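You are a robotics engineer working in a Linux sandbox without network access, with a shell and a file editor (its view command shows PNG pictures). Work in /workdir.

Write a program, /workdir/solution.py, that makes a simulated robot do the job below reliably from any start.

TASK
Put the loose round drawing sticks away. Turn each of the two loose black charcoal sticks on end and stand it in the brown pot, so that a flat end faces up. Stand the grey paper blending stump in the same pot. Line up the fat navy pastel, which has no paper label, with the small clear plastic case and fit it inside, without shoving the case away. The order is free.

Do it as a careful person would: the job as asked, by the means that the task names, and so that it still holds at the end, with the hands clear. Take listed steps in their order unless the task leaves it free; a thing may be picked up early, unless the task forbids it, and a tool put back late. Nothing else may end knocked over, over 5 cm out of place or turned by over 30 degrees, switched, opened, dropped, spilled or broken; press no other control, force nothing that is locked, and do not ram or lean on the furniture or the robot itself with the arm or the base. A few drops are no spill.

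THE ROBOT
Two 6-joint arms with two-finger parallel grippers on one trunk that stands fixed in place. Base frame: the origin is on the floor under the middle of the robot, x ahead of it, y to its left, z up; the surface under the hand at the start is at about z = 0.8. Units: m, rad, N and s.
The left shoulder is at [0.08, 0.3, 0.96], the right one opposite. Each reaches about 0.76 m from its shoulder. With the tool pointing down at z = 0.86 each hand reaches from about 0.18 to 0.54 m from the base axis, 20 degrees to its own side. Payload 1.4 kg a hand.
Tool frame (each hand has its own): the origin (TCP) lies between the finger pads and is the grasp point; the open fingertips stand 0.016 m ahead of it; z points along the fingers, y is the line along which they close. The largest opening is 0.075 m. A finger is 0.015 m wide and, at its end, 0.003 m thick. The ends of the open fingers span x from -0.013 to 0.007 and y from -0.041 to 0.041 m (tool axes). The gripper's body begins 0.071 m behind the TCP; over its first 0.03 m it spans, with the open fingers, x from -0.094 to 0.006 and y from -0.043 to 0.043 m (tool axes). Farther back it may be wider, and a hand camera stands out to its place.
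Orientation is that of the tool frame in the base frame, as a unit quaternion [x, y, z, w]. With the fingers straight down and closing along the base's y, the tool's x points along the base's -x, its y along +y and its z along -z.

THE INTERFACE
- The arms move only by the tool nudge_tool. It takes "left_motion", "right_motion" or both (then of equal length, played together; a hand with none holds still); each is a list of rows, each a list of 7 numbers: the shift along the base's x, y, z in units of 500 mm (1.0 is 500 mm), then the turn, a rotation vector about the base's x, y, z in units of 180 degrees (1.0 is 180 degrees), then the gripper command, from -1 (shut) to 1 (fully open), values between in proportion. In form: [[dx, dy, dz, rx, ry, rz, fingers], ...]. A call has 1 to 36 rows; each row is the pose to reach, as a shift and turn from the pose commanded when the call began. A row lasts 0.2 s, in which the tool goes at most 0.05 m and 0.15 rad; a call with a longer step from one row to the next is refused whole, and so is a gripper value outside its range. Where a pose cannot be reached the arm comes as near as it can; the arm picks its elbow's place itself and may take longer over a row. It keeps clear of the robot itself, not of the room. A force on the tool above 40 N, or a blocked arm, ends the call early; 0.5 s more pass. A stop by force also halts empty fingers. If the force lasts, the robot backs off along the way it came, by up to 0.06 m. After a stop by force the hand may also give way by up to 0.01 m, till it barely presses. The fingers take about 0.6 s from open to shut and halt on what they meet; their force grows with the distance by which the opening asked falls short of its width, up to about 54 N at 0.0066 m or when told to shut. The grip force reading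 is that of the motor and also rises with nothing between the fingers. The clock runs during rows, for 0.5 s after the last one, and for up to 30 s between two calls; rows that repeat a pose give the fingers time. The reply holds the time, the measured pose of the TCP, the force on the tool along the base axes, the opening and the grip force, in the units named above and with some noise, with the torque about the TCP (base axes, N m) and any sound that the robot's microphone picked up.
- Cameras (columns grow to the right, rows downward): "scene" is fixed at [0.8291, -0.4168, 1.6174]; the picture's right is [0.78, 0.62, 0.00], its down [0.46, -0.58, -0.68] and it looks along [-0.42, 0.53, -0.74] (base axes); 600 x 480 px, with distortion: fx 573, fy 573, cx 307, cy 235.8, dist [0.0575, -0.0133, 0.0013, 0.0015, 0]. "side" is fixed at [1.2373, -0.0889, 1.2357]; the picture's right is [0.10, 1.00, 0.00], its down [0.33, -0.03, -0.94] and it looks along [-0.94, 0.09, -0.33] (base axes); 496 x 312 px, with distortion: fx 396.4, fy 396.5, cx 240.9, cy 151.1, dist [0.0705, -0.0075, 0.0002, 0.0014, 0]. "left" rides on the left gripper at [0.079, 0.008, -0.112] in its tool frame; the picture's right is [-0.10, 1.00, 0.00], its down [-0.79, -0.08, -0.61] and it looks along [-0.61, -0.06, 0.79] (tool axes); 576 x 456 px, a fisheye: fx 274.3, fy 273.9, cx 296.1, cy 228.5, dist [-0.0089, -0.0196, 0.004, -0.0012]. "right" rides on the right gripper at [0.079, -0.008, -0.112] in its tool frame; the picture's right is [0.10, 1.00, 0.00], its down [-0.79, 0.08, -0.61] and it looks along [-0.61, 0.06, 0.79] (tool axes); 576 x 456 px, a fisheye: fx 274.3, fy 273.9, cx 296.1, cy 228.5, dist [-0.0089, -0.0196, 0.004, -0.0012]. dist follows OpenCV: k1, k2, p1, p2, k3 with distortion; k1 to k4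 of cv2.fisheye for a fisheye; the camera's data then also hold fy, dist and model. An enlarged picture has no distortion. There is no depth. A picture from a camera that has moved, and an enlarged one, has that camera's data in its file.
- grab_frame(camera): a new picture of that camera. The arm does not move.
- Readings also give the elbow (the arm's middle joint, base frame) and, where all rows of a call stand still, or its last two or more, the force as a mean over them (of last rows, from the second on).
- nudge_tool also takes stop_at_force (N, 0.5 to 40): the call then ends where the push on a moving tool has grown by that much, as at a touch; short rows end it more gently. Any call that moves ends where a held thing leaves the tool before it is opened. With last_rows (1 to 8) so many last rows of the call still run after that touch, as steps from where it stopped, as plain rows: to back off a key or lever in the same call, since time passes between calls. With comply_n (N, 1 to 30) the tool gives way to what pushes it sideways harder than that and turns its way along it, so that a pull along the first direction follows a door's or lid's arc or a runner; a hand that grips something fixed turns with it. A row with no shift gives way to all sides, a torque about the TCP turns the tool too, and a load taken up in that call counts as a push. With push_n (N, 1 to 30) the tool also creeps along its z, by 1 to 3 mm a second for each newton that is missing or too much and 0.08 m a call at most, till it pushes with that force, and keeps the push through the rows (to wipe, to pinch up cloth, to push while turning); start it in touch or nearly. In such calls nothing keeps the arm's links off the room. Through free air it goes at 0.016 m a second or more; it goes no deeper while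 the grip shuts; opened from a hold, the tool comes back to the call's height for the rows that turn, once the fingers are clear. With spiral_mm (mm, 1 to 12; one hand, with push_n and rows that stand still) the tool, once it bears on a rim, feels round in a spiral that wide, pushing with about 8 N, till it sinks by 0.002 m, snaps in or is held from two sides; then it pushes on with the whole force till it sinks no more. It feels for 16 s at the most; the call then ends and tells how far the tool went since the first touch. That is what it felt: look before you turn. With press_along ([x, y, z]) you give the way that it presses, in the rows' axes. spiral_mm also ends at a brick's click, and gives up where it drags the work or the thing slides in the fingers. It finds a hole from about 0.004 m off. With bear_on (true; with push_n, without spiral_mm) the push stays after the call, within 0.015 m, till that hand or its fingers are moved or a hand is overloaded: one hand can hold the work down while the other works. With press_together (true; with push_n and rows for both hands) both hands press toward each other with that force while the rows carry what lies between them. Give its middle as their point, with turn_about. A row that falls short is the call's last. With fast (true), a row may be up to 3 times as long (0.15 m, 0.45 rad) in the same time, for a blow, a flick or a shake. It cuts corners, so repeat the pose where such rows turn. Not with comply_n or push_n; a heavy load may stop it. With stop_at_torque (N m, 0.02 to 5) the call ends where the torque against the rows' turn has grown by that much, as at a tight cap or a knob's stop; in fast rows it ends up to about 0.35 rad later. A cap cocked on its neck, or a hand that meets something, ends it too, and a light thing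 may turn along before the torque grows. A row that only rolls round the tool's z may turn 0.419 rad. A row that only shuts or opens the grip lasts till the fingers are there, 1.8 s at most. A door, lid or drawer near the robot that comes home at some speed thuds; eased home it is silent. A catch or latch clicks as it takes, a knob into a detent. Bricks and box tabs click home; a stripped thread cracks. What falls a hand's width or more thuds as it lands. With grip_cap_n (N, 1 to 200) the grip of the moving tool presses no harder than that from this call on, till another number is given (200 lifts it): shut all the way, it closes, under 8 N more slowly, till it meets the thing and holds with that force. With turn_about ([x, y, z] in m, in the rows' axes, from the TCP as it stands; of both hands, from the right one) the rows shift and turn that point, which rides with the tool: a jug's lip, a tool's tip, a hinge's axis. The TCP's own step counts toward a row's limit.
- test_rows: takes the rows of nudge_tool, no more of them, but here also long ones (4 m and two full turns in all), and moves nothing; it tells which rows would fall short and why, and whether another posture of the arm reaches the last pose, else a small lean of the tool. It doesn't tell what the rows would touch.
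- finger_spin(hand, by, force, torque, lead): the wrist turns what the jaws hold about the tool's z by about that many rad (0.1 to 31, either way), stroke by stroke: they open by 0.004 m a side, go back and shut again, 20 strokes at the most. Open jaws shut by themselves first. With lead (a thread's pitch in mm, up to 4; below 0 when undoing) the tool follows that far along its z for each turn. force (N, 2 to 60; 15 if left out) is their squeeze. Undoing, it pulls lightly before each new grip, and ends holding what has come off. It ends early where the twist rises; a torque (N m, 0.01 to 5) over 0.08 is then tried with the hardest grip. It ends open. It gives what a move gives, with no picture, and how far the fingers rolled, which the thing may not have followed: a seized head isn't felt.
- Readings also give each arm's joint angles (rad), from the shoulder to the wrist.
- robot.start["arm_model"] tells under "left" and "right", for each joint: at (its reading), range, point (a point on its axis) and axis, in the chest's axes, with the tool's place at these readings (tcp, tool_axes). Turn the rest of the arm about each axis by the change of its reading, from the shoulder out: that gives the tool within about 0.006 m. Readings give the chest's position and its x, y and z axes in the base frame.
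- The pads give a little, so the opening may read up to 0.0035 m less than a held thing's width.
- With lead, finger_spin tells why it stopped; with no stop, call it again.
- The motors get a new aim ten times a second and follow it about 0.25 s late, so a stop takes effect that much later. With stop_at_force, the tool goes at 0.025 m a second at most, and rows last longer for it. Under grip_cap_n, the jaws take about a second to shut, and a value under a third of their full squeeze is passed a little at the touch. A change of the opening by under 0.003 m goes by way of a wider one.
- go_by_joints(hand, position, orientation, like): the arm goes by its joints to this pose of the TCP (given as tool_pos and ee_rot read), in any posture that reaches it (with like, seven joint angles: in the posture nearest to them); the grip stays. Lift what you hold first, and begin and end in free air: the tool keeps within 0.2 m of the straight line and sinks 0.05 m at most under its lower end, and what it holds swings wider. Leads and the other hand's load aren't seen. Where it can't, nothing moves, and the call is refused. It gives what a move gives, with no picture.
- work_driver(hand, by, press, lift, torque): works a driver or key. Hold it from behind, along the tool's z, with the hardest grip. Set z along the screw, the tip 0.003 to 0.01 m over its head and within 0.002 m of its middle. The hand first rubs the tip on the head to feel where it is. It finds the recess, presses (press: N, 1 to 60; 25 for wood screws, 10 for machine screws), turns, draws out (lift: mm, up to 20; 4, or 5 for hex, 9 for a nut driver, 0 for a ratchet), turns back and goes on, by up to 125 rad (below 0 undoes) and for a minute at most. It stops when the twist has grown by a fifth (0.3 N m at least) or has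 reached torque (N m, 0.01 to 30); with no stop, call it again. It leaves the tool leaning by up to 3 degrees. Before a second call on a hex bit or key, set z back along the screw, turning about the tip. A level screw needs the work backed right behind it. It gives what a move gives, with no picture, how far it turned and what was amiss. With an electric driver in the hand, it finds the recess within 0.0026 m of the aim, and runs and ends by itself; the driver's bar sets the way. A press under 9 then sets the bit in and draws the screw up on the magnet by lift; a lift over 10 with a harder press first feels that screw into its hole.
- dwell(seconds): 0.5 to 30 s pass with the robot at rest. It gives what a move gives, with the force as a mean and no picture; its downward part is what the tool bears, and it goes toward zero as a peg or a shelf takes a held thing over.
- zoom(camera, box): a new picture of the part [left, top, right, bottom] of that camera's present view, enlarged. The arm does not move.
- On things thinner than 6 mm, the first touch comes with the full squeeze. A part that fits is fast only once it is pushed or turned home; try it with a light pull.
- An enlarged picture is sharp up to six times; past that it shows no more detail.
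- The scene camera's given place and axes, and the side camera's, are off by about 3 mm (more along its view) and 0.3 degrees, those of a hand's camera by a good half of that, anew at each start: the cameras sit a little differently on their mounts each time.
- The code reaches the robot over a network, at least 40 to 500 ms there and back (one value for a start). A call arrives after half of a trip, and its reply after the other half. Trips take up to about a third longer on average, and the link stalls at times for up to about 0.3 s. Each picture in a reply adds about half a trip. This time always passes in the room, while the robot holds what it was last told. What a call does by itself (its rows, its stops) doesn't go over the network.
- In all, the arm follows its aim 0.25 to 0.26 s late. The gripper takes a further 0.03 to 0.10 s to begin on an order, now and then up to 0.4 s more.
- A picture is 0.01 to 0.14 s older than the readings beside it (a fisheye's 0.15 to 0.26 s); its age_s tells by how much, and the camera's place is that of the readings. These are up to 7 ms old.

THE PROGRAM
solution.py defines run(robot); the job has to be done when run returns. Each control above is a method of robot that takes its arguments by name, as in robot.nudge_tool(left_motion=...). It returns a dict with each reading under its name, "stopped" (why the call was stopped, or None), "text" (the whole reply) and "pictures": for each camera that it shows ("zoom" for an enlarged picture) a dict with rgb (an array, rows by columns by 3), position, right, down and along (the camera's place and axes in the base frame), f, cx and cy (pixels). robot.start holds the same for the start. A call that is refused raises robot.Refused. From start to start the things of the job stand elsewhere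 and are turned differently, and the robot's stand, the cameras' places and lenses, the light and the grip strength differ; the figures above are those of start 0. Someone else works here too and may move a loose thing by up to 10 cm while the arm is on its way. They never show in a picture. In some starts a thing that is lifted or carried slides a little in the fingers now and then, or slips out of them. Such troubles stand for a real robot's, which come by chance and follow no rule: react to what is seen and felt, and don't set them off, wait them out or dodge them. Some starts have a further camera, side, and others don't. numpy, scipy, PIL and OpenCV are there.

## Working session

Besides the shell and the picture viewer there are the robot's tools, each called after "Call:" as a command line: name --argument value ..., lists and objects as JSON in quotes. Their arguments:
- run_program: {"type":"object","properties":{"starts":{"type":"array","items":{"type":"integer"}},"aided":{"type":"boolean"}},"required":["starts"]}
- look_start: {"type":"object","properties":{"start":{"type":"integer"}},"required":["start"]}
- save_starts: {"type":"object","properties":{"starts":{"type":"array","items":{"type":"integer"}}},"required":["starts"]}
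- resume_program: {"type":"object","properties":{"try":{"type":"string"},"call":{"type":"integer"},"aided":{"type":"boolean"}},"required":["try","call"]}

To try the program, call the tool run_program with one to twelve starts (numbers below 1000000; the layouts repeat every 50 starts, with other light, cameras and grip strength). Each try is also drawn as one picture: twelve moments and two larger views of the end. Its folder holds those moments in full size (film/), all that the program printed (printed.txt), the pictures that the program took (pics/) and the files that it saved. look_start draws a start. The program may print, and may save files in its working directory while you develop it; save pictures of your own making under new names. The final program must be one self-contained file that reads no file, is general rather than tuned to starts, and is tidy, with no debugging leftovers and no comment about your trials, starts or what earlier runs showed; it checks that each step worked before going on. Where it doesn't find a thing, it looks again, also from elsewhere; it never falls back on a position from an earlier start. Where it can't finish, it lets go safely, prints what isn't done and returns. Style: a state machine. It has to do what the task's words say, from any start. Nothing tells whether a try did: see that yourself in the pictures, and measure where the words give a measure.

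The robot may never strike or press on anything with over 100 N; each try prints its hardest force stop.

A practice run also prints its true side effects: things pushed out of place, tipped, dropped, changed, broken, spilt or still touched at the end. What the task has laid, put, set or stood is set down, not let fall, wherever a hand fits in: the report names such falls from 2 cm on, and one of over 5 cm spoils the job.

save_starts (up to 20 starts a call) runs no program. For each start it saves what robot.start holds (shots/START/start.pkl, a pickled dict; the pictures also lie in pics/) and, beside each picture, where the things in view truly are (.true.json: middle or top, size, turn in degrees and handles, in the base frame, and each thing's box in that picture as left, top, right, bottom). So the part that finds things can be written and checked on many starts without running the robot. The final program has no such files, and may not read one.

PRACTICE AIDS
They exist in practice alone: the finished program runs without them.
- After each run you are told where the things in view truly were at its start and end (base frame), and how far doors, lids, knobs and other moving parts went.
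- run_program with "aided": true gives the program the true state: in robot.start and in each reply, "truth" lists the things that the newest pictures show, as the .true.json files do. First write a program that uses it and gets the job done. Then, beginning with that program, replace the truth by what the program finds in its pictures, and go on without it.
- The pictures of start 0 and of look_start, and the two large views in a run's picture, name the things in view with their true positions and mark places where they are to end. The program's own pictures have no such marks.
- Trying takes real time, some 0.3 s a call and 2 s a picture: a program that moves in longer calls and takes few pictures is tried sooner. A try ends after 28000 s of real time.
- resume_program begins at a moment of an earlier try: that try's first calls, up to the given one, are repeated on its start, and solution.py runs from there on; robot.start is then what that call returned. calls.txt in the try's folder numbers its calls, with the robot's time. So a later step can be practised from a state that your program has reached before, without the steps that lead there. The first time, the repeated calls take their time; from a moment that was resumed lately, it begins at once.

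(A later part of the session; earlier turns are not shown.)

View /tmp/e.png

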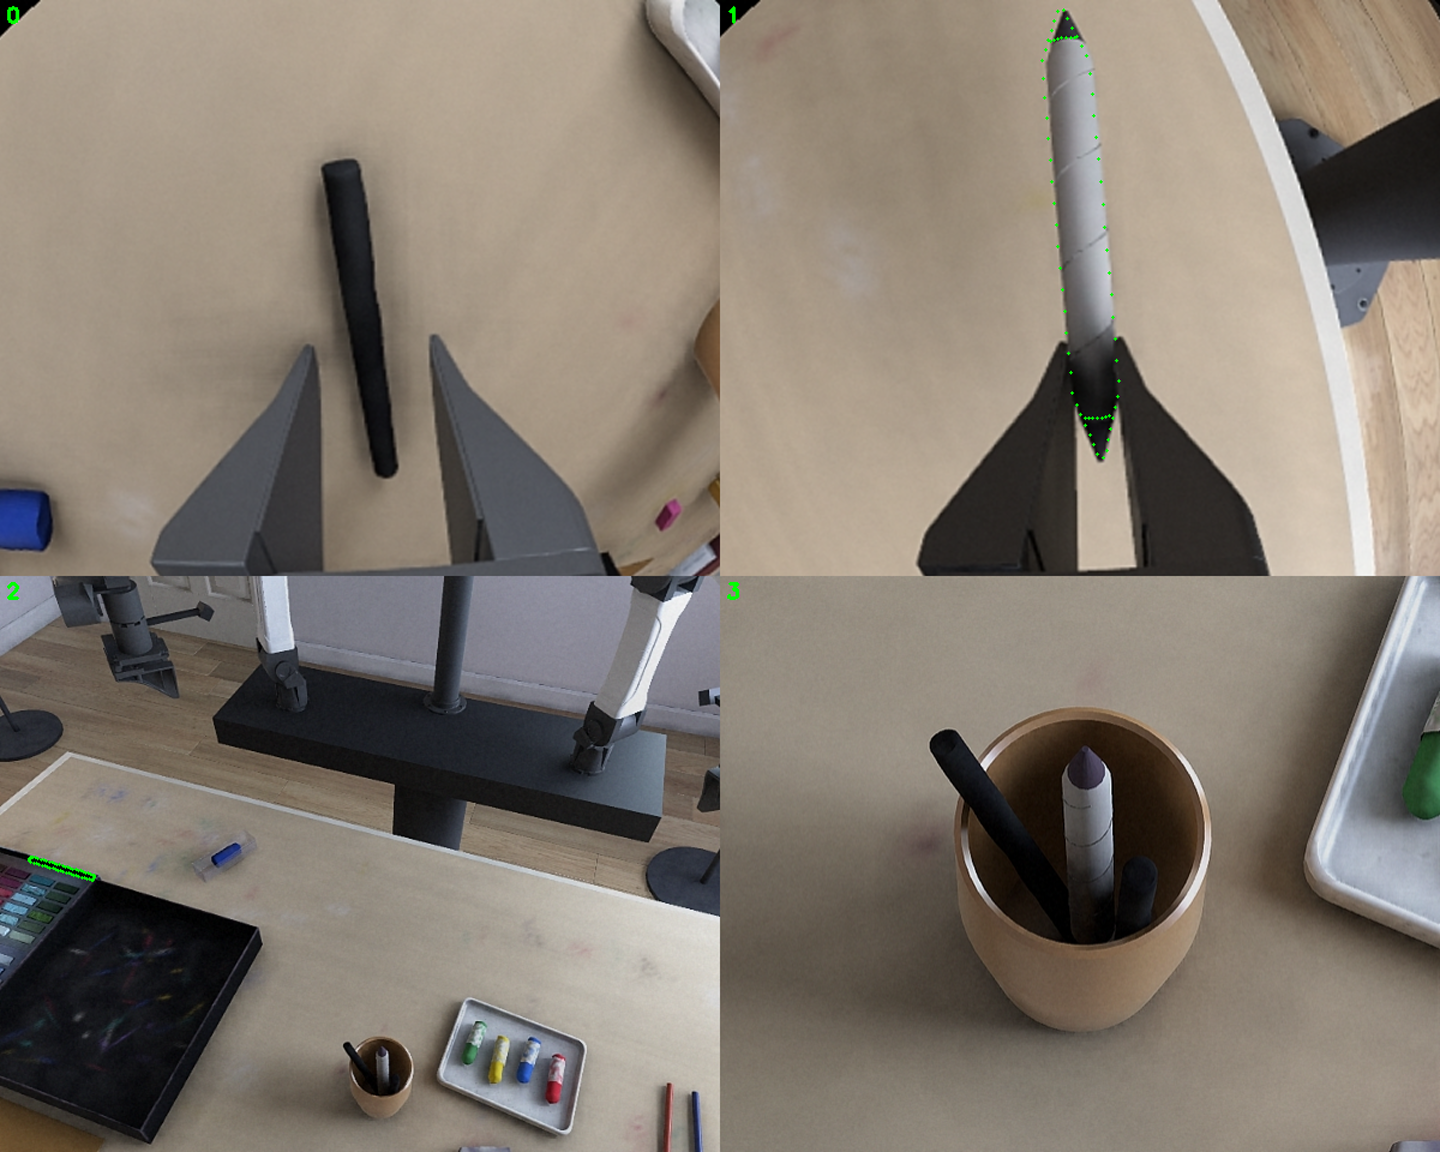

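```bash
cd /workdir && wc -l src/*.py && cat src/a_head.py src/b_vision.py
```

```text
   75 src/a_head.py
  376 src/b_vision.py
  246 src/c_arm.py
  259 src/d_plan.py
  455 src/e_job.py
 1411 total
"""Put the loose drawing sticks away.

Two charcoal sticks and the blending stump are stood in the pot, and the navy
pastel is laid in its clear case. A state machine surveys the table, picks one
thing, stows it and surveys again, so a thing that was moved or has slipped is
simply found and fetched once more.

Poses are 4 x 4 matrices in the base frame; many functions take stacks of them.
"""
from dataclasses import dataclass
from enum import Enum, auto
from itertools import product

import cv2
import numpy as np
from scipy.spatial.transform import Rotation

UP = np.array([0.0, 0.0, 1.0])
DEGREE = np.pi / 180
TABLE = 0.8
FLOOR = 0.004  # thickness of the bottom of both the pot and the case


# -------------------------------------------------------------------- geometry

def heading(yaw):
    return np.stack([np.cos(yaw), np.sin(yaw), np.zeros_like(yaw)], -1)


def shift(vector):
    vector = np.asarray(vector, float)
    pose = np.tile(np.eye(4), vector.shape[:-1] + (1, 1))
    pose[..., :3, 3] = vector
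    return pose


def turn(vector, about=(0, 0, 0)):
    """The motion that turns by a rotation vector about a point."""
    vector = np.array(vector, float)
    pose = shift(np.zeros_like(vector))
    pose[..., :3, :3] = Rotation.from_rotvec(vector.reshape(-1, 3)).as_matrix().reshape(
        vector.shape + (3,))
    return shift(about) @ pose @ shift(np.negative(about))


def turn_between(start, end):
    return Rotation.from_matrix(end[:3, :3] @ start[:3, :3].T).as_rotvec()


def origin(pose):
    return pose[..., :3, 3]


def carry(pose, points):
    """Points that are given in a pose's own frame, in the frame outside."""
    return np.asarray(points) @ np.swapaxes(pose[..., :3, :3], -1, -2) + pose[..., None, :3, 3]


def pinned(pose, point, place):
    """The pose, shifted so that a point of its own frame comes to a place."""
    return shift(place - carry(pose, [point])[..., 0, :]) @ pose


def tool_axes(yaw, lean=0.0, roll=0.0):
    """Fingers down and the tool's x toward yaw; rolled about that line, then leaned toward it."""
    x, y = np.eye(3)[:2]
    return (turn(np.multiply.outer(yaw, UP)) @ turn(np.multiply.outer(np.pi + roll, x))
            @ turn(np.multiply.outer(lean, y)))


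def line_angle(angle):
    """The angle between two undirected lines, within a quarter turn."""
    return (angle + np.pi / 2) % np.pi - np.pi / 2


# ------------------------------------------------------------------ the things

def rod(profile):
    """Surface points of a body round the x axis, from (x, radius) pairs."""
    around = np.linspace(0, 2 * np.pi, 24, endpoint=False)
    return np.array([[x, r * np.cos(a), r * np.sin(a)] for x, r in profile for a in around])


def vase(profile):
    """Surface points of a body round the z axis, from (z, radius) pairs."""
    return rod(profile)[:, ::-1]


def box(length, width, height, corner):
    """Surface points of a box with rounded upright edges."""
    return np.array([[sx * (length / 2 - corner + corner * np.cos(a)),
                      sy * (width / 2 - corner + corner * np.sin(a)), sz * height / 2]
                     for sx, sy, sz in product((-1, 1), repeat=3)
                     for a in np.linspace(0, np.pi / 2, 4)])


@dataclass(frozen=True, eq=False)
class Part:
    """A convex piece of a thing. Its cue weighs by how much it is lighter, bluer, and either
    lighter or darker than its surroundings; steps beyond its limits belong to other things."""
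    points: np.ndarray
    cue: tuple
    limits: tuple
    probes: int

    def step(self, inner, outer, dim):
        """How much a change of colour looks like this part's edge (-1 to 1); NaN if hidden."""
        change = inner - outer
        value = np.tanh(change @ np.float32(self.cue[:2]) + self.cue[2] * np.abs(change[..., 0]))
        value[(np.abs(change) > self.limits).any(-1)] = 0
        value[outer[..., 0] < dim] = 0.15
        return value


@dataclass(frozen=True, eq=False)
class Kind:
    """A sort of thing, with the ranges by which its colour differs from the table's."""
    name: str
    length: float
    width: float
    height: float
    parts: tuple
    lightness: tuple
    blueness: tuple
    least_score: float

    def suits(self, contrast):
        light, blue = np.moveaxis(contrast, -1, 0)
        return ((self.lightness[0] < light) & (light < self.lightness[1])
                & (self.blueness[0] < blue) & (blue < self.blueness[1]))


CHARCOAL = Kind("charcoal stick", 0.124, 0.010, 0.010,
                (Part(rod([(-0.0605, 0.0046), (0.0605, 0.0046)]), (-1.8, 0, 0), (9, 0.8), 64),),
                (-9, -0.6), (-0.5, 0.8), 0.55)
STUMP = Kind("blending stump", 0.145, 0.014, 0.014,
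             (Part(rod([(-0.0725, 0.001), (-0.052, 0.007), (0.052, 0.007), (0.0725, 0.001)]),
                   (0, 6, 4), (1.5, 0.45), 56),),
             (-1.1, 0.8), (-0.15, 0.45), 0.5)
STUMP_TIPS = tuple(Part(rod([(x, 0.005)]), (-2.5, 0, 0), (9, 0.6), 7) for x in (-0.0585, 0.0585))
PASTEL = Kind("navy pastel", 0.051, 0.023, 0.023,
              (Part(rod([(-0.0252, 0.009), (-0.024, 0.0107), (0.024, 0.0107), (0.0252, 0.009)]),
                    (0, 2.2, 0), (9, 9), 48),),
              (-2.6, 0), (0.4, 9), 0.5)
CASE = Kind("clear case", 0.112, 0.032, 0.027,
            (Part(box(0.1106, 0.032, 0.027, 0.003), (-1, 20, 0), (0.45, 0.3), 96),),
            (-0.4, 0.35), (-0.04, 0.3), 0.45)
POT = Kind("pot", 0.075, 0.075, 0.085,
           (Part(vase([(-0.0425, 0.028), (-0.0275, 0.0325), (0.0025, 0.0375), (0.0425, 0.037)]),
                 (0, -6, 1.5), (9, 9), 64),
            Part(vase([(0.0425, 0.033)]), (-2, 0, 0), (9, 9), 32)),
           (-3, 0.9), (-9, 0.3), 0.45)


@dataclass(eq=False)
class Thing:
    """A thing as seen. Its pose lies at its middle, with x along its length."""
    kind: Kind
    pose: np.ndarray
    score: float = 0.0

    @classmethod
    def on_table(cls, kind, place, yaw):
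        return cls(kind, shift([*place[:2], TABLE + kind.height / 2]) @ turn(yaw * UP))

    @property
    def middle(self):
        return origin(self.pose)

    @property
    def yaw(self):
        return np.arctan2(self.pose[1, 0], self.pose[0, 0])

    @property
    def surface(self):
        return carry(self.pose, np.concatenate([part.points for part in self.kind.parts]))

    def laid_flat(self):
        """The same thing at the height of the table."""
        return Thing(self.kind, Thing.on_table(self.kind, self.middle, self.yaw).pose, self.score)

    def distance_to(self, points):
        """Level distance from points to the thing's footprint, taken as a capsule."""
        offset = (np.asarray(points) - self.middle)[..., :2]
        axis = heading(self.yaw)[:2]
        half = (self.kind.length - self.kind.width) / 2
        along = np.clip(offset @ axis, -half, half)
        return np.linalg.norm(offset - along[..., None] * axis, axis=-1) - self.kind.width / 2

    def coincides(self, other):
        parallel = self.kind is POT or abs(line_angle(self.yaw - other.yaw)) < 0.25
        return parallel and self.distance_to(other.middle) < 0.003


# ---------------------------------------------------------------------- seeing

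class View:
    """One picture, with its camera's geometry and its colours as lightness and blueness."""

    def __init__(self, picture, eye=None):
        self.picture = picture
        self.eye = np.asarray(picture["position"] if eye is None else eye, float)
        self.axes = np.array([picture["right"], picture["down"], picture["along"]], float)
        logs = np.log(cv2.GaussianBlur(picture["rgb"].astype(np.float32), (0, 0), 0.7) + 8)
        self.colours = np.dstack([logs.mean(2), logs[..., 2] - logs[..., :2].mean(2)])
        self.dim = np.percentile(self.colours[..., 0], 90) - 1.3
        if picture.get("model") == "fisheye":
            rows, columns = np.indices(logs.shape[:2])
            radius = np.hypot(columns - picture["cx"], rows - picture["cy"])
            self.colours[radius > 1.02 * picture["f"]] = np.nan

    def pixels(self, points):
        picture = self.picture
        x, y, z = np.moveaxis((np.asarray(points) - self.eye) @ self.axes.T, -1, 0)
        k = picture.get("dist")
        if picture.get("model") == "fisheye":
            r = np.maximum(np.hypot(x, y), 1e-9)
            t = np.minimum(np.arctan2(r, z), 1.6)
            gain = t * (1 + k[0] * t**2 + k[1] * t**4 + k[2] * t**6 + k[3] * t**8) / r
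            x, y = x * gain, y * gain
        else:
            z = np.maximum(z, 1e-3)
            x, y = np.clip(x / z, -1.5, 1.5), np.clip(y / z, -1.5, 1.5)
            if k is not None:
                r2 = x * x + y * y
                gain = 1 + k[0] * r2 + k[1] * r2**2 + k[4] * r2**3
                x, y = (x * gain + 2 * k[2] * x * y + k[3] * (r2 + 2 * x * x),
                        y * gain + k[2] * (r2 + 2 * y * y) + 2 * k[3] * x * y)
        return np.stack([picture["cx"] + picture["f"] * x,
                         picture["cy"] + picture.get("fy", picture["f"]) * y], -1)

    def sample(self, points):
        """Colours at a two-dimensional array of points; NaN where they aren't shown."""
        return cv2.remap(self.colours, self.pixels(points).astype(np.float32), None,
                         cv2.INTER_LINEAR, borderValue=(np.nan,) * 4)

    def hide(self, points, margin=5):
        """Blank out the convex body with these corner points."""
        hull = cv2.convexHull(np.int32(np.round(self.pixels(points))))
        mask = cv2.fillConvexPoly(np.zeros(self.colours.shape[:2], np.uint8), hull, 1)
        self.colours[cv2.dilate(mask, np.ones((2 * margin + 1,) * 2, np.uint8)) > 0] = np.nan

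    def grain(self, point):
        """The size of a pixel at that point."""
        return np.linalg.norm(point - self.eye) / self.picture["f"]

    def sight_axes(self, point):
        """Two directions across the line of sight to a point, and that line."""
        ray = (point - self.eye) / np.linalg.norm(point - self.eye)
        across = self.axes[0] - ray * (self.axes[0] @ ray)
        across /= np.linalg.norm(across)
        return np.array([across, np.cross(ray, across), ray])


def outlines(view, kind, pose, plane=None):
    """The edges that a thing shows, as (part, points, outward normals), cast onto a plane
    through its middle. Corners get more than their share of points, so that ends count."""
    plane = view.sight_axes(origin(pose)) if plane is None else plane
    depth = (origin(pose) - view.eye) @ plane[2]

    def cast(points):
        rays = (carry(pose, points) - view.eye) @ plane.T
        return rays[:, :2] * depth / rays[:, 2:]

    found = []
    for part in kind.parts:
        flat = cast(part.points)
        hull = flat[cv2.convexHull(np.float32(flat * 1000), returnPoints=False)[:, 0]]
        edges = np.roll(hull, -1, 0) - hull
        lengths = np.linalg.norm(edges, axis=1) + 1e-9
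        normals = np.column_stack([edges[:, 1], -edges[:, 0]]) / lengths[:, None]
        shares = lengths * np.abs((hull - hull.mean(0)) @ normals.T).max(0)**0.55 + 1e-12
        ends = np.cumsum(shares)
        marks = (np.arange(part.probes) + 0.5) / part.probes * ends[-1]
        edge = np.searchsorted(ends, marks)
        spots = hull[edge] + edges[edge] * (1 - (ends[edge] - marks) / shares[edge])[:, None]
        found.append((part, spots, normals[edge]))
    for part in STUMP_TIPS if kind is STUMP else ():
        facing = part.points[:, 1:] @ ((view.eye - origin(pose)) @ pose[:3, 1:3])
        seam = part.points[np.argsort(-facing)[:part.probes]]
        inward = cast(0.98 * seam) - cast(seam)
        found.append((part, cast(seam), inward / np.linalg.norm(inward, axis=1, keepdims=True)))
    return [(part, view.eye + depth * plane[2] + spots @ plane[:2], normals @ plane[:2])
            for part, spots, normals in found]


def evidence(view, silhouettes, width):
    """For each part and each point of its silhouette, how clearly the colour steps there."""
    offsets = width * np.array([-1, -2, 1, 2])[:, None, None]
    steps = []
    for part, spots, normals in silhouettes:
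        colours = view.sample(spots + offsets * normals)
        steps.append(part.step(colours[:2], colours[2:], view.dim).mean(0))
    return steps


def agreement(view, kind, pose, width):
    steps = evidence(view, outlines(view, kind, pose), width)
    return np.nan_to_num(np.concatenate(steps), nan=0.3).mean()


def interior(kind, spots, normals):
    """Points that lie well inside a silhouette."""
    middle = spots.mean(0)
    inside = spots - normals * kind.width * np.array([0.2, 0.35])[:, None, None]
    return middle + (inside - middle) * (0.75 if kind is STUMP else 1)


def sureness(view, kind, pose):
    """How well the picture bears a thing out: by its edge all round, and by its colour."""
    silhouettes = outlines(view, kind, pose)
    _, spots, normals = silhouettes[0]
    inside = view.sample(interior(kind, spots, normals))
    around = view.sample(spots + normals * np.array([0.004, 0.008])[:, None, None])
    inside, around = inside[np.isfinite(inside[..., 0])], around[around[..., 0] > view.dim]
    if min(len(inside), len(around)) < 0.5 * len(spots):
        return 0.0
    width = max(0.001, kind.width / 30, 0.7 * view.grain(origin(pose)))
    steps = [np.nan_to_num(step, nan=0.3) for step in evidence(view, silhouettes, width)]
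    facing = normals @ np.cross(pose[:3, 0], view.sight_axes(origin(pose))[2])
    stretches = [steps[0][facing >= 0], steps[0][facing < 0], *steps[1:]]
    edge = min(np.concatenate(steps).mean(), min(s.mean() for s in stretches) + 0.2)
    return float(edge * kind.suits(inside - np.median(around, 0)).mean())


def climb(score, start, stride):
    """Pattern search for the highest score, with strides that halve twice."""
    best, top = start, score(start)
    for size in (stride, stride / 2, stride / 4):
        for _ in range(12):
            before = top
            for step in np.concatenate([np.eye(len(start)), -np.eye(len(start))]) * size:
                value = score(best + step)
                if value > top:
                    best, top = best + step, value
            if top == before:
                break
    return best


def fit(view, guess, shifts, turns=(), pivot=None):
    """Slide a thing's silhouette onto the picture, shifting it along the given
    directions and turning it about the given axes."""
    kind = guess.kind
    pivot = guess.middle if pivot is None else pivot
    shifts = np.reshape(shifts, (-1, 3))
    turns = np.reshape(turns, (-1, 3)) * 2 / kind.length

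    def posed(amounts):
        return (shift(amounts[:len(shifts)] @ shifts)
                @ turn(amounts[len(shifts):] @ turns, pivot) @ guess.pose)

    fine = max(0.0007, kind.width / 60, 0.8 * view.grain(guess.middle))
    amounts = np.zeros(len(shifts) + len(turns))
    for width, stride in ((max(fine, 0.0015), 0.003), (fine, 0.001)):
        amounts = climb(lambda a: agreement(view, kind, posed(a), width) - 20 * a @ a,
                        amounts, stride)
    return Thing(kind, posed(amounts), sureness(view, kind, posed(amounts)))


def fit_lying(view, guess, ranged=False):
    """Fit a thing on the table. If ranged, its apparent size also tells how far off it is."""
    shifts = [guess.pose[:3, 0], guess.pose[:3, 1]]
    if ranged:
        shifts.append(2 * view.sight_axes(guess.middle)[2])
    return fit(view, guess, shifts, [] if guess.kind is POT else [UP])


def level_grid(centre, reach, cell, level):
    xs, ys = (np.arange(-r, r, cell) + c for c, r in zip(centre, reach))
    x, y = np.meshgrid(xs, ys, indexing="ij")
    return np.dstack([x, y, np.full_like(x, level)])


def contrast_map(colours, radius):
    """By how much each cell of a grid differs from the prevailing colour round it."""
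    usual = np.ma.median(np.ma.masked_invalid(colours.reshape(-1, 2)), 0).filled(0)
    levels = np.uint8(np.clip(np.nan_to_num(colours - usual) * 60 + 128, 0, 255))
    medians = [cv2.medianBlur(layer, 2 * radius + 1) for layer in cv2.split(levels)]
    return colours - usual - (np.dstack(medians) - 128.0) / 60


def rough_places(view, kind, centre, reach, count):
    """The best matches of a kind's silhouette over all places and headings in a window."""
    cell, pad, directions = 0.002, 60, 16
    grid = level_grid(centre, np.add(reach, pad * cell), cell, TABLE + kind.height / 2)
    colours = view.sample(grid)
    slack = np.ones((5, 5) if kind.height > 0.025 else (3, 3), np.uint8)
    edges = {}
    for k in range(directions):
        dx, dy, _ = 1.4 * heading(2 * np.pi * k / directions)
        inner, outer = (cv2.warpAffine(colours, np.float32([[1, 0, s * dy], [0, 1, s * dx]]),
                                       colours.shape[1::-1]) for s in (1, -1))
        for part in kind.parts + (STUMP_TIPS if kind is STUMP else ()):
            step = np.nan_to_num(part.step(inner, outer, view.dim), nan=0.15)
            edges[part, k] = (step + cv2.dilate(step, slack)) / 2
    unlike = np.float32(~kind.suits(contrast_map(colours, 30)) & np.isfinite(colours[..., 0]))
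    places = grid[pad:-pad, pad:-pad]
    rows, columns = places.shape[:2]

    def shifted(layer, spot):
        i, j = (pad + min(max(round((s - c) / cell), -pad), pad)
                for s, c in zip(spot[:2].tolist(), centre))
        return layer[i:i + rows, j:j + columns]

    best, best_yaw = np.full((rows, columns), -np.inf), np.zeros((rows, columns))
    for yaw in [0.0] if kind is POT else np.arange(0, np.pi, 0.008 / kind.length):
        total = np.zeros((rows, columns), np.float32)
        silhouettes = outlines(view, kind, Thing.on_table(kind, centre, yaw).pose, np.eye(3))
        for part, spots, normals in silhouettes:
            facing = np.round(np.arctan2(normals[:, 1], normals[:, 0]) / (2 * np.pi) * directions)
            for spot, k in zip(spots, facing.astype(int) % directions):
                total += shifted(edges[part, k], spot)
        for spot in interior(kind, *silhouettes[0][1:])[1]:
            total -= shifted(unlike, spot)
        best_yaw[total > best] = yaw
        best = np.maximum(best, total)
    guesses = []
    while len(guesses) < count and best.max() > -np.inf:
        i, j = np.unravel_index(np.argmax(best), best.shape)
        guesses.append(Thing.on_table(kind, places[i, j], best_yaw[i, j]))
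        near = np.linalg.norm(places - places[i, j], axis=-1) < max(reach) / 6
        best[near & (guesses[-1].distance_to(places) < 0.004)] = -np.inf
    return guesses


def surest(things, least_score):
    """The things that score high enough, the surest first and each only once."""
    kept = []
    for thing in sorted(things, key=lambda t: -t.score):
        if thing.score >= least_score and not any(t.coincides(thing) for t in kept):
            kept.append(thing)
    return kept


def find(view, kind, centre, reach, count=8, ranged=False, leniency=0.0):
    """Things of one kind whose middles lie within reach of centre, the surest first."""
    fits = [fit_lying(view, guess, ranged)
            for guess in rough_places(view, kind, centre[:2], reach, count)]
    return surest(fits, kind.least_score - leniency)


def table_edge(view):
    """The x of the table's near edge, where most of a line along y turns darker."""
    grid = level_grid((0.3, 0), (0.17, 0.4), 0.002, TABLE)
    light = view.sample(grid)[..., 0]
    change = light[4:] - light[:-4]
    shares = (change > 0.12).sum(1) / np.maximum(np.isfinite(change).sum(1), 50)
    return grid[np.flatnonzero(shares > 0.5).max(initial=0), 0, 0]
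```

```bash
cd /workdir && cat src/c_arm.py src/d_plan.py
```

```text
# -------------------------------------------------------------------- the arms

SHOULDERS = {"left": np.array([0.06, 0.3, 0.96]), "right": np.array([0.06, -0.3, 0.96])}
SHOULDER_LINK, UPPER_ARM, FOREARM, WRIST_LINK = 0.02, 0.264, 0.2522, 0.074
ELBOW_BEND = 0.2404  # the elbow's reading when the arm is straight
WRIST_TO_TOOL = np.array([0.044, 0.0, 0.1663])
JOINT_LOW = np.array([-2.5, -1.536, 0.0, -1.536, -1.536, -2.059])
JOINT_HIGH = np.array([2.5, 2.059, 3.054, 1.536, 1.536, 2.059])
FULL_GAP = 0.075
GRIP_FORCE = 20
FINGER_OUTLINE = [(0.006, 0.016), (-0.0055, 0.016), (-0.018, 0.0), (-0.028, -0.01),
                  (-0.037, -0.02), (-0.052, -0.03), (-0.066, -0.04), (-0.092, -0.052),
                  (0.006, -0.052), (0.006, -0.02), (0.006, 0.0)]
GRIPPER_BODY = list(product((-0.094, -0.044, 0.006), (-0.043, 0.043), (-0.071, -0.1)))
CAMERA_BODY = list(product((0.062, 0.096), (-0.025, 0.025), (-0.129, -0.095)))
HAND_BODY = np.array(GRIPPER_BODY + CAMERA_BODY)


def finger_points(gap):
    """Corner points of the two fingers in the tool frame, those of the tip first."""
    return np.array([[[x, side * (gap / 2 + thickness), z] for x, z in FINGER_OUTLINE
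                      for thickness in (0, 0.003 + 0.06 * (0.016 - z))] for side in (-1, 1)])


def hand_points(gap):
    return np.concatenate([*finger_points(gap), HAND_BODY])


def tip_height(pose, gap):
    """How far the lowest corner of the fingertips is above the table."""
    return carry(pose, finger_points(gap)[:, :4].reshape(-1, 3))[..., 2].min(-1) - TABLE


def tool_pose(side, joints):
    """The tool's pose for six joint angles."""
    out = heading(joints[0])

    def along(angle):
        return np.sin(angle) * out + np.cos(angle) * UP

    pitch = joints[1:4].sum()
    wrist = (SHOULDERS[side] + SHOULDER_LINK * out + UPPER_ARM * along(joints[1])
             + FOREARM * along(joints[1] + joints[2] - ELBOW_BEND) + WRIST_LINK * along(pitch))
    z = np.cos(joints[4]) * along(pitch) + np.sin(joints[4]) * np.cross(UP, out)
    unrolled = along(pitch + np.pi / 2)
    x = np.cos(joints[5]) * unrolled + np.sin(joints[5]) * np.cross(z, unrolled)
    pose = shift(wrist)
    pose[:3, :3] = np.column_stack([x, np.cross(z, x), z])
    return pose @ shift(WRIST_TO_TOOL)


def solve_joints(side, pose):
    """Joint angles for tool poses, and how much reach is left there (negative: too far)."""
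    x, z = pose[..., :3, 0], pose[..., :3, 2]
    wrist = origin(pose @ shift(-WRIST_TO_TOOL)) - SHOULDERS[side]
    azimuth = np.arctan2(wrist[..., 1], wrist[..., 0])
    out = heading(azimuth)
    pitch = np.arctan2((z * out).sum(-1), z[..., 2]) % (2 * np.pi)
    ahead = (wrist * out).sum(-1) - SHOULDER_LINK - WRIST_LINK * np.sin(pitch)
    above = wrist[..., 2] - WRIST_LINK * np.cos(pitch)
    span = np.hypot(ahead, above)
    elbow = np.arccos(np.clip((span**2 - UPPER_ARM**2 - FOREARM**2) / (2 * UPPER_ARM * FOREARM),
                              -1, 1))
    shoulder = (np.arctan2(ahead, above)
                - np.arctan2(FOREARM * np.sin(elbow), UPPER_ARM + FOREARM * np.cos(elbow)))
    unrolled = np.cos(pitch)[..., None] * out - np.sin(pitch)[..., None] * UP
    joints = np.stack([
        azimuth, shoulder, elbow + ELBOW_BEND, pitch - shoulder - elbow - ELBOW_BEND,
        np.arcsin(np.clip((z * np.cross(UP, out)).sum(-1), -1, 1)),
        np.arctan2((x * np.cross(z, unrolled)).sum(-1), (x * unrolled).sum(-1))], -1)
    slack = np.minimum(joints - JOINT_LOW, JOINT_HIGH - joints).min(-1)
    return joints, np.minimum(UPPER_ARM + FOREARM - span, 0.12 * slack)


def spare_reach(side, *poses):
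    return np.min([solve_joints(side, pose)[1] for pose in poses], 0)


def trunk_room(pose):
    """How much nearer to the trunk the robot would let the hand come."""
    return np.minimum(carry(pose, GRIPPER_BODY)[..., 0].min(-1) - 0.178,
                      carry(pose, CAMERA_BODY)[..., 0].min(-1) - 0.125)


def raised(pose, height):
    return shift(np.multiply.outer(height, UP)) @ pose


def between(start, end, part):
    return (shift((origin(end) - origin(start)) * part)
            @ turn(turn_between(start, end) * part, origin(start)) @ start)


def straight(start, end, pace=0.02):
    """Rows from one pose to another along a line, at most pace apart."""
    way, spin = origin(end) - origin(start), turn_between(start, end)
    count = int(max(np.linalg.norm(way) / pace, np.linalg.norm(spin) / min(0.12, 6 * pace))) + 1
    return [between(start, end, (row + 1) / count) for row in range(count)]


class Arm:
    """One arm. Its joints are soft and sticky, so every move is measured from where the
    tool has really got to, and exact poses are always approached from above."""

    def __init__(self, robot, side):
        self.robot, self.side = robot, side
        self.opening = FULL_GAP
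        self.misread = 0.0  # how much too high the readings are, as last felt on the table
        self.parked = False
        self.read(robot.start)

    def read(self, reply):
        self.reading = shift(reply[f"{self.side}_tool_pos"]) @ turn(
            Rotation.from_quat(reply[f"{self.side}_ee_rot"]).as_rotvec())
        self.gap = reply[f"{self.side}_finger_gap"]

    @property
    def pose(self):
        return raised(self.reading, -self.misread)

    def holds(self, kind):
        width = kind.length if kind is PASTEL else kind.width
        return self.opening == 0 and -0.0045 < self.gap - width < 0.004

    def play(self, path, rest=1):
        """Go through these poses; False if the move was cut short."""
        self.parked = False
        path, start = list(path) + list(path[-1:]) * rest, self.pose
        for first in range(0, len(path), 36):
            rows = [[*map(float, (origin(pose) - origin(start)) / 0.5),
                     *map(float, turn_between(start, pose) / np.pi),
                     float(2 * self.opening / FULL_GAP - 1)] for pose in path[first:first + 36]]
            reply = self.robot.nudge_tool(**{f"{self.side}_motion": rows}, grip_cap_n=GRIP_FORCE)
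            self.read(reply)
            if reply["stopped"]:
                return False
            start = path[first + len(rows) - 1]
        return True

    def go(self, *poses, pace=0.02):
        stops = [self.pose, *poses]
        return self.play([row for start, end in zip(stops, poses)
                          for row in straight(start, end, pace)])

    def rise(self, height, pace=0.015):
        return self.go(raised(self.pose, height), pace=pace)

    def set_fingers(self, opening):
        self.opening = min(opening, FULL_GAP)
        self.play([self.pose], rest=0)

    def miss(self, pose, point=(0, 0, 0)):
        """From where a point of the tool frame is to where it would be at that pose."""
        return carry(pose, [point])[0] - carry(self.pose, [point])[0]

    def settle(self, pose, tolerance, point=(0, 0, 0)):
        """Come down onto a pose, and do so again while a point of the tool frame misses it."""
        for _ in range(3):
            if not self.go(raised(pose, 0.016), pose, pace=0.008):
                return False
            if np.linalg.norm(self.miss(pose, point) * [1, 1, 0.6]) < tolerance:
                break
        return True

    def lower(self, pose, point):
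        """Ease a point of the tool frame down to a pose, till it is there or rests on something,
        and take the pressure off again. Returns how far short it has stayed."""
        left, strain = -self.miss(pose, point)[2], 0.0
        for _ in range(16):
            if left < 0.002 or strain > (0.007 if left < 0.008 else 0.026):
                break
            step = np.clip(left / 2, 0.006, 0.025 if strain < 0.008 else 0.008)
            goal = between(self.pose, pose, min(step / left, 1))
            moved = self.go(raised(goal, min(left - step, 0)), pace=0.008)
            progress = left + self.miss(pose, point)[2]
            left -= progress
            strain = max(step - progress, 0) + (strain if progress < 0.003 else 0)
            if not moved:
                return left
        self.rise(strain)
        return left

    def wiggle(self, stroke, sink):
        """Go to and fro while sinking a little, so that what sticks comes free."""
        swings = np.tile([1, 1, -1, -1], 3)
        return self.play([raised(shift(way * stroke) @ self.pose, -sink * row / len(swings))
                          for row, way in enumerate([*swings, 0])])

    def swing(self, pose, world=None, load=None):
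        """Go far by turning the joints evenly, arching over what is in the way."""
        start = solve_joints(self.side, self.pose)[0]
        end = solve_joints(self.side, raised(pose, 0.016))[0]
        points = hand_points(max(self.gap, self.opening))
        if load is not None:
            points = np.concatenate([points, load.surface[::6]])
        parts = np.linspace(0, 1, int(np.abs(end - start).max() / 0.09) + 8)
        for arch in np.arange(0, 0.4, 0.04):
            path = np.array([tool_pose(self.side, start + (end - start) * part
                                       - np.eye(6)[1] * arch * np.sin(np.pi * part))
                             for part in parts])
            if world is None or world.lets_pass(carry(path, points)):
                break
        stops = [self.pose, *path[1:]]
        rows = [row for a, b in zip(stops, stops[1:]) for row in straight(a, b, 0.04)]
        return self.play(rows + straight(path[-1], pose, 0.008))

    def park(self, world):
        """Go beside the table's work area, out of the scene camera's way."""
        if self.parked:
            return
        sign = np.sign(SHOULDERS[self.side][1])
        if tip_height(self.pose, self.gap) < 0.04:
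            self.rise(0.06)
        self.misread, self.opening = 0.0, FULL_GAP / 2
        self.parked = self.swing(shift([0.22, sign * 0.47, 0.95]) @ tool_axes(np.pi + sign * 0.8),
                                 world)

    def touch_table(self, pose):
        """Lower the fingertips onto the table at that pose, and so learn where the table is."""
        pose = raised(pose, -tip_height(pose, self.gap))
        aim = raised(pose, -0.004)
        self.go(raised(pose, 0.032), aim, pace=0.008)
        pressed = origin(self.pose)[2] - origin(aim)[2]
        for _ in range(5):
            before = origin(self.pose)[2]
            self.rise(-0.006)
            pressed += 0.006 - (before - origin(self.pose)[2])
            if pressed > 0.007 and before - origin(self.pose)[2] < 0.0025:
                break
        else:
            return False
        height = tip_height(self.pose, self.gap)
        if pressed > 0.012:
            self.rise(pressed - 0.009)
        self.misread += height
        return abs(self.misread) < 0.022

    def look(self):
        """A picture of the hand's camera, with the fingers blanked out."""
        picture = self.robot.grab_frame(camera=self.side)["pictures"][self.side]
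        view = View(picture, picture["position"] - UP * self.misread)
        for finger in finger_points(self.gap):
            view.hide(carry(self.pose, finger))
        return view


# -------------------------------------------------------------------- planning

HOVER = 0.045
CASE_DEPTH = CASE.height - FLOOR
STICKS = (CHARCOAL, STUMP)
GRIP_OFFSET = {CHARCOAL: 0.047, STUMP: 0.042, PASTEL: 0.0}  # from the middle, away from the foot
STICK_PINCH = (0.0, 0.0, 0.011)
PASTEL_PINCH = (-0.0015, 0.0, 0.0125)  # shallow, so that the fingertips fit into the case too
ROLLS = np.arange(-18, 19, 3) * DEGREE


class World:
    """What stands on the table: the known things, the tall dark lid, and other clutter."""
    CELL = 0.004
    LID_TOP, CLUTTER_TOP = TABLE + 0.05, TABLE + 0.025

    def __init__(self, view, edge, things, setbacks):
        self.edge, self.things = edge, things
        self.setbacks = setbacks  # (side, pose) of grasps that came to nothing
        grid = level_grid((0.5, 0), (0.45, 0.6), self.CELL, TABLE + 0.005)
        self.corner = grid[0, 0, :2]
        on_table = grid[..., 0] > edge + 0.02
        dark = np.all([view.sample(grid + UP * z)[..., 0] < view.dim for z in (0, 0.04)], 0)
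        dark = cv2.morphologyEx(np.uint8(dark & on_table), cv2.MORPH_CLOSE, np.ones((3, 3)))
        self.to_lid = self.distances(cv2.morphologyEx(dark, cv2.MORPH_OPEN, np.ones((9, 9))))
        view = View(view.picture)
        for thing in things:
            view.hide(thing.surface, margin=7)
        marks = (np.abs(contrast_map(view.sample(grid + UP * 0.008), 20)) > (0.35, 0.16)).any(-1)
        self.to_clutter = self.distances(marks & on_table)

    def distances(self, mask):
        return cv2.distanceTransform(np.uint8(mask == 0), cv2.DIST_L2, 5) * self.CELL

    def room_over(self, distances, top, points):
        cells = np.clip(np.round((points[..., :2] - self.corner) / self.CELL).astype(int),
                        0, np.subtract(distances.shape, 1))
        return np.maximum(distances[cells[..., 0], cells[..., 1]], points[..., 2] - top)

    def room(self, points, without=None):
        """How far sets of points keep from the lid and from the known things."""
        rooms = [np.maximum(thing.distance_to(points), points[..., 2] - TABLE - thing.kind.height)
                 for thing in self.things if thing is not without]
        return np.min([self.room_over(self.to_lid, self.LID_TOP, points), *rooms], (0, -1))

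    def elbow_room(self, points):
        return self.room_over(self.to_clutter, self.CLUTTER_TOP, points).min(-1)

    def lets_pass(self, points):
        """Does a path keep as clear of everything as its ends allow?"""
        room = np.minimum(self.room(points), points[..., 2].min(-1) - self.CLUTTER_TOP)
        steps = np.arange(len(room))
        wanted = np.minimum(room[0] + 0.004 * steps, room[-1] + 0.004 * steps[::-1])
        return (room >= np.minimum(wanted, 0.035) - 0.005).all()

    def one(self, kind):
        return next((thing for thing in self.things if thing.kind is kind), None)

    def swap(self, old, new=None):
        self.things = [thing for thing in self.things if thing is not old] + [new] * bool(new)


@dataclass
class Grasp:
    """A way to hold a thing: which of its ends is the foot, and how the tool leans."""
    side: str
    flip: float
    lean: float
    roll: float
    offset: float
    cost: float

    def pose(self, thing):
        return grasp_pose(thing.kind, thing.middle, thing.yaw + self.flip, self.lean, self.roll,
                          self.offset)

    def reachable_pose(self, thing):
        """The planned pose, leaned a little if the thing lies farther off than was thought."""
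        less, aside = np.meshgrid(np.arange(0, 13, 1.5), np.arange(-9, 10, 1.5))
        poses = grasp_pose(thing.kind, thing.middle, np.full_like(less, thing.yaw + self.flip),
                           self.lean - less * DEGREE, self.roll + aside * DEGREE, self.offset)
        lack = np.maximum(0, 0.004 - spare_reach(self.side, poses, raised(poses, 0.03)))
        return poses.reshape(-1, 4, 4)[np.argmin(np.hypot(less, 1.5 * aside) + 3000 * lack)]


@dataclass
class Plan:
    """A thing to fetch. With a stopover, it is first laid down where it can be gripped better."""
    thing: Thing
    grasp: Grasp
    cost: float
    stopover: Thing = None


def approach_gap(kind):
    return {PASTEL: FULL_GAP, CASE: PASTEL.length + 0.012}.get(kind, kind.width + 0.024)


def grasp_pose(kind, middle, yaw, lean, roll, offset):
    """The pastel is held by its ends, on the table as in the case. A stick is held from both
    sides, with the fingertips on the table and its foot toward the tool's x."""
    if kind not in STICKS:
        return pinned(tool_axes(yaw + np.pi / 2, lean, roll), PASTEL_PINCH, middle)
    pose = pinned(tool_axes(yaw, lean, roll), STICK_PINCH, middle - offset * heading(yaw))
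    return raised(pose, -tip_height(pose, kind.width))


def shortfall(value, enough):
    return np.maximum(0, 1 - value / enough)**2


def awkwardness(world, side, poses, gap, without):
    """The cost of coming down to these poses: by reach, by neighbours, by the table's edge,
    and by how like they are to grasps that have failed."""
    spare = np.minimum(spare_reach(side, poses, raised(poses, HOVER + 0.01)), trunk_room(poses))
    points = carry(poses, hand_points(gap))
    room = world.room(points, without)
    inward = carry(poses, finger_points(gap)[:, 1])[..., 0].min(-1) - world.edge
    cost = (2 * shortfall(spare, 0.02) + 10 * shortfall(room, 0.014)
            + 3 * shortfall(world.elbow_room(points), 0.01)
            + np.minimum(3 * shortfall(inward, 0.012), 9))
    for failed in (pose for hand, pose in world.setbacks if hand == side):
        unlikeness = (np.linalg.norm(origin(poses) - origin(failed), axis=-1) / 0.06
                      + np.linalg.norm(poses[..., :3, :3] - failed[:3, :3], axis=(-2, -1)))
        cost = cost + 4 * np.maximum(0, 1 - unlikeness)
    return np.where((spare > 0.003) & (room > -0.003), cost, np.inf)


def grasps(world, side, thing, leans, best_lean, offset=0.0):
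    """The best grasp of a thing for each of its ends and each lean, the cheapest first."""
    flip, lean, roll = np.meshgrid((0, np.pi), np.multiply(leans, DEGREE), ROLLS, indexing="ij")
    poses = grasp_pose(thing.kind, thing.middle, thing.yaw + flip, lean, roll, offset)
    cost = (awkwardness(world, side, poses, approach_gap(thing.kind), thing)
            + (roll / DEGREE / (10 if thing.kind in STICKS else 5))**2
            + ((lean / DEGREE - best_lean) / (20 if thing.kind is PASTEL else 10))**2)
    best = [(*index, np.argmin(cost[index])) for index in np.ndindex(cost.shape[:2])]
    return sorted((Grasp(side, flip[i], lean[i], roll[i], offset, cost[i])
                   for i in best if np.isfinite(cost[i])), key=lambda grasp: grasp.cost)


def case_grasp(world, side):
    """How a hand would hold the pastel once it lies in the case; None if out of reach."""
    return next(iter(grasps(world, side, world.one(CASE), range(-36, 1, 4), -8)), None)


def foot_of(held):
    return carry(held.pose, [[held.kind.length / 2, 0, 0]])[0]


def pot_poses(world, side, held, pot, slot):
    """Tool poses from which to see the pot, to enter it and to stand a held stick in it.

    The first two sticks get to lean to either side, out of the way of the fingers. The tool
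    points nearly level, and the less it is pitched down, the farther it reaches."""
    way = pot.middle - SHOULDERS[side]
    azimuth = np.arctan2(way[1], way[0])
    out, aside = heading(azimuth), heading(azimuth + np.pi / 2) * {0: 1, 1: -1}.get(slot, 0)
    upright = np.arctan2(held.pose[2, 0], held.pose[0, 0])
    rim, bottom = pot.middle + UP * POT.height / 2, pot.middle + UP * (FLOOR - POT.height / 2)

    def first_within_reach(options):
        pitch, place = map(np.array, zip(*options))
        poses = pinned(turn(np.cross(UP, aside) * 7 * DEGREE)
                       @ tool_axes(np.full_like(pitch, azimuth + np.pi), pitch - np.pi / 2),
                       foot_of(held), place)
        points = carry(poses, HAND_BODY)
        fine = ((spare_reach(side, poses) > 0.005) & (world.room(points) > 0.012)
                & (points[..., 2].min(-1) > world.CLUTTER_TOP))
        return (poses[np.argmax(fine)], np.argmax(fine)) if fine.any() else (None, None)

    tilts = np.arange(-3, 13, 1.5) * DEGREE
    pitches = [(max(upright - tilt, 8 * DEGREE), ahead)
               for tilt, ahead in [*zip(tilts, -0.03 * tilts), (tilts[-1], -0.012)]]
    seated, strain = first_within_reach([(pitch, bottom - 0.010 * aside + ahead * out)
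                                         for pitch, ahead in pitches])
    if seated is None:
        return None
    pitch, ahead = pitches[strain]
    entry, _ = first_within_reach([
        (max(pitch - less, 0), rim + 0.018 * UP - 0.005 * aside + (ahead - 0.02 * less) * out)
        for less in np.arange(0, 22, 3) * DEGREE])
    lookout, _ = first_within_reach([
        (pitch, rim + 0.022 * UP - 0.115 * out + beside * np.cross(UP, out))
        for pitch in np.arange(35, 10, -3) * DEGREE
        for beside in np.multiply((-0.055, 0.055), 1 if slot == 0 else -1)])
    if entry is None or lookout is None:
        return None
    return lookout, entry, seated, 0.4 * strain


def as_gripped(pose, thing, grasp):
    """A thing in the tool frame, with its x toward its foot, once the fingers have centred it."""
    local = np.linalg.inv(pose) @ thing.pose @ turn(grasp.flip * UP)
    if thing.kind is PASTEL:
        return Thing(PASTEL, shift(origin(local) * [1, 0, 1]) @ turn(np.pi / 2 * UP))
    pitch = np.arctan2(local[2, 0], local[0, 0])
    return Thing(thing.kind, shift(origin(local) * [1, 0, 1]) @ turn([0, -pitch, 0]))


def direct_plans(world, thing, slot):
    """Ways to take a thing straight to where it belongs."""
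    for side in SHOULDERS:
        if thing.kind is PASTEL:
            seat = case_grasp(world, side)
            for grasp in grasps(world, side, thing, range(-30, 16, 5), 0)[:1] if seat else ():
                yield Plan(thing, grasp, grasp.cost + seat.cost)
            continue
        for grasp in grasps(world, side, thing, (14, 18, 22), 22, GRIP_OFFSET[thing.kind])[:3]:
            held = as_gripped(grasp.pose(thing), thing, grasp)
            poses = pot_poses(world, side, held, world.one(POT), slot)
            if poses:
                yield Plan(thing, grasp, grasp.cost + poses[-1])


def stopovers(world, thing):
    """Free places for a thing, from which one hand or the other can grip it well."""
    kind = thing.kind
    x, y, yaw = np.meshgrid(np.arange(world.edge + 0.04, 0.56, 0.025), np.arange(-0.3, 0.4, 0.03),
                            np.arange(0, 2 * np.pi, 15 * DEGREE))
    middle = np.stack([x, y, np.full_like(x, TABLE + kind.height / 2)], -1).reshape(-1, 3)
    yaw = yaw.reshape(-1)
    body = middle[:, None] + heading(yaw)[:, None] * np.linspace(-0.5, 0.5, 9)[:, None] * kind.length
    cost = (10 * shortfall(world.room(body, thing), 0.045)
            + 6 * shortfall(world.elbow_room(body), 0.03)
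            + 10 * shortfall(body[..., 0].min(-1) - world.edge, 0.06)
            + 6 * np.linalg.norm(middle - thing.middle, axis=1))
    poses = grasp_pose(kind, middle, yaw, np.full_like(yaw, 0 if kind is PASTEL else 22 * DEGREE),
                       np.zeros_like(yaw), GRIP_OFFSET[kind])
    for side in SHOULDERS:
        total = cost + awkwardness(world, side, poses, approach_gap(kind), thing) + 2 * shortfall(
            spare_reach(side, poses), 0.05)
        for i in np.argsort(total)[:60:6]:
            if np.isfinite(total[i]):
                yield total[i], Thing.on_table(kind, middle[i], yaw[i])


def stopover_plans(world, thing, slot):
    """Ways to lay a thing down elsewhere first, for a better grip or for the other hand."""
    leans = range(-30, 21, 5)
    picks = {side: grasps(world, side, thing, leans, 10) for side in SHOULDERS}
    for cost, stopover in sorted(stopovers(world, thing), key=lambda option: option[0]):
        world.swap(thing, stopover)
        onward = min((plan.cost for plan in direct_plans(world, stopover, slot)), default=np.inf)
        lays = {side: grasps(world, side, stopover, leans, 10) for side in SHOULDERS}
        world.swap(stopover, thing)
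        for side in SHOULDERS:
            for pick, lay in product(picks[side], lays[side]):
                if pick.lean == lay.lean and np.isfinite(onward):
                    place = Thing.on_table(thing.kind, stopover.middle, stopover.yaw + lay.flip)
                    yield Plan(thing, pick, 4 + cost + onward + (pick.cost + lay.cost) / 2, place)


def best_plan(world, thing, slot):
    plans = list(direct_plans(world, thing, slot))
    if not any(plan.cost < 9 for plan in plans):
        plans += stopover_plans(world, thing, slot)
    return min(plans, key=lambda plan: plan.cost, default=None)
```

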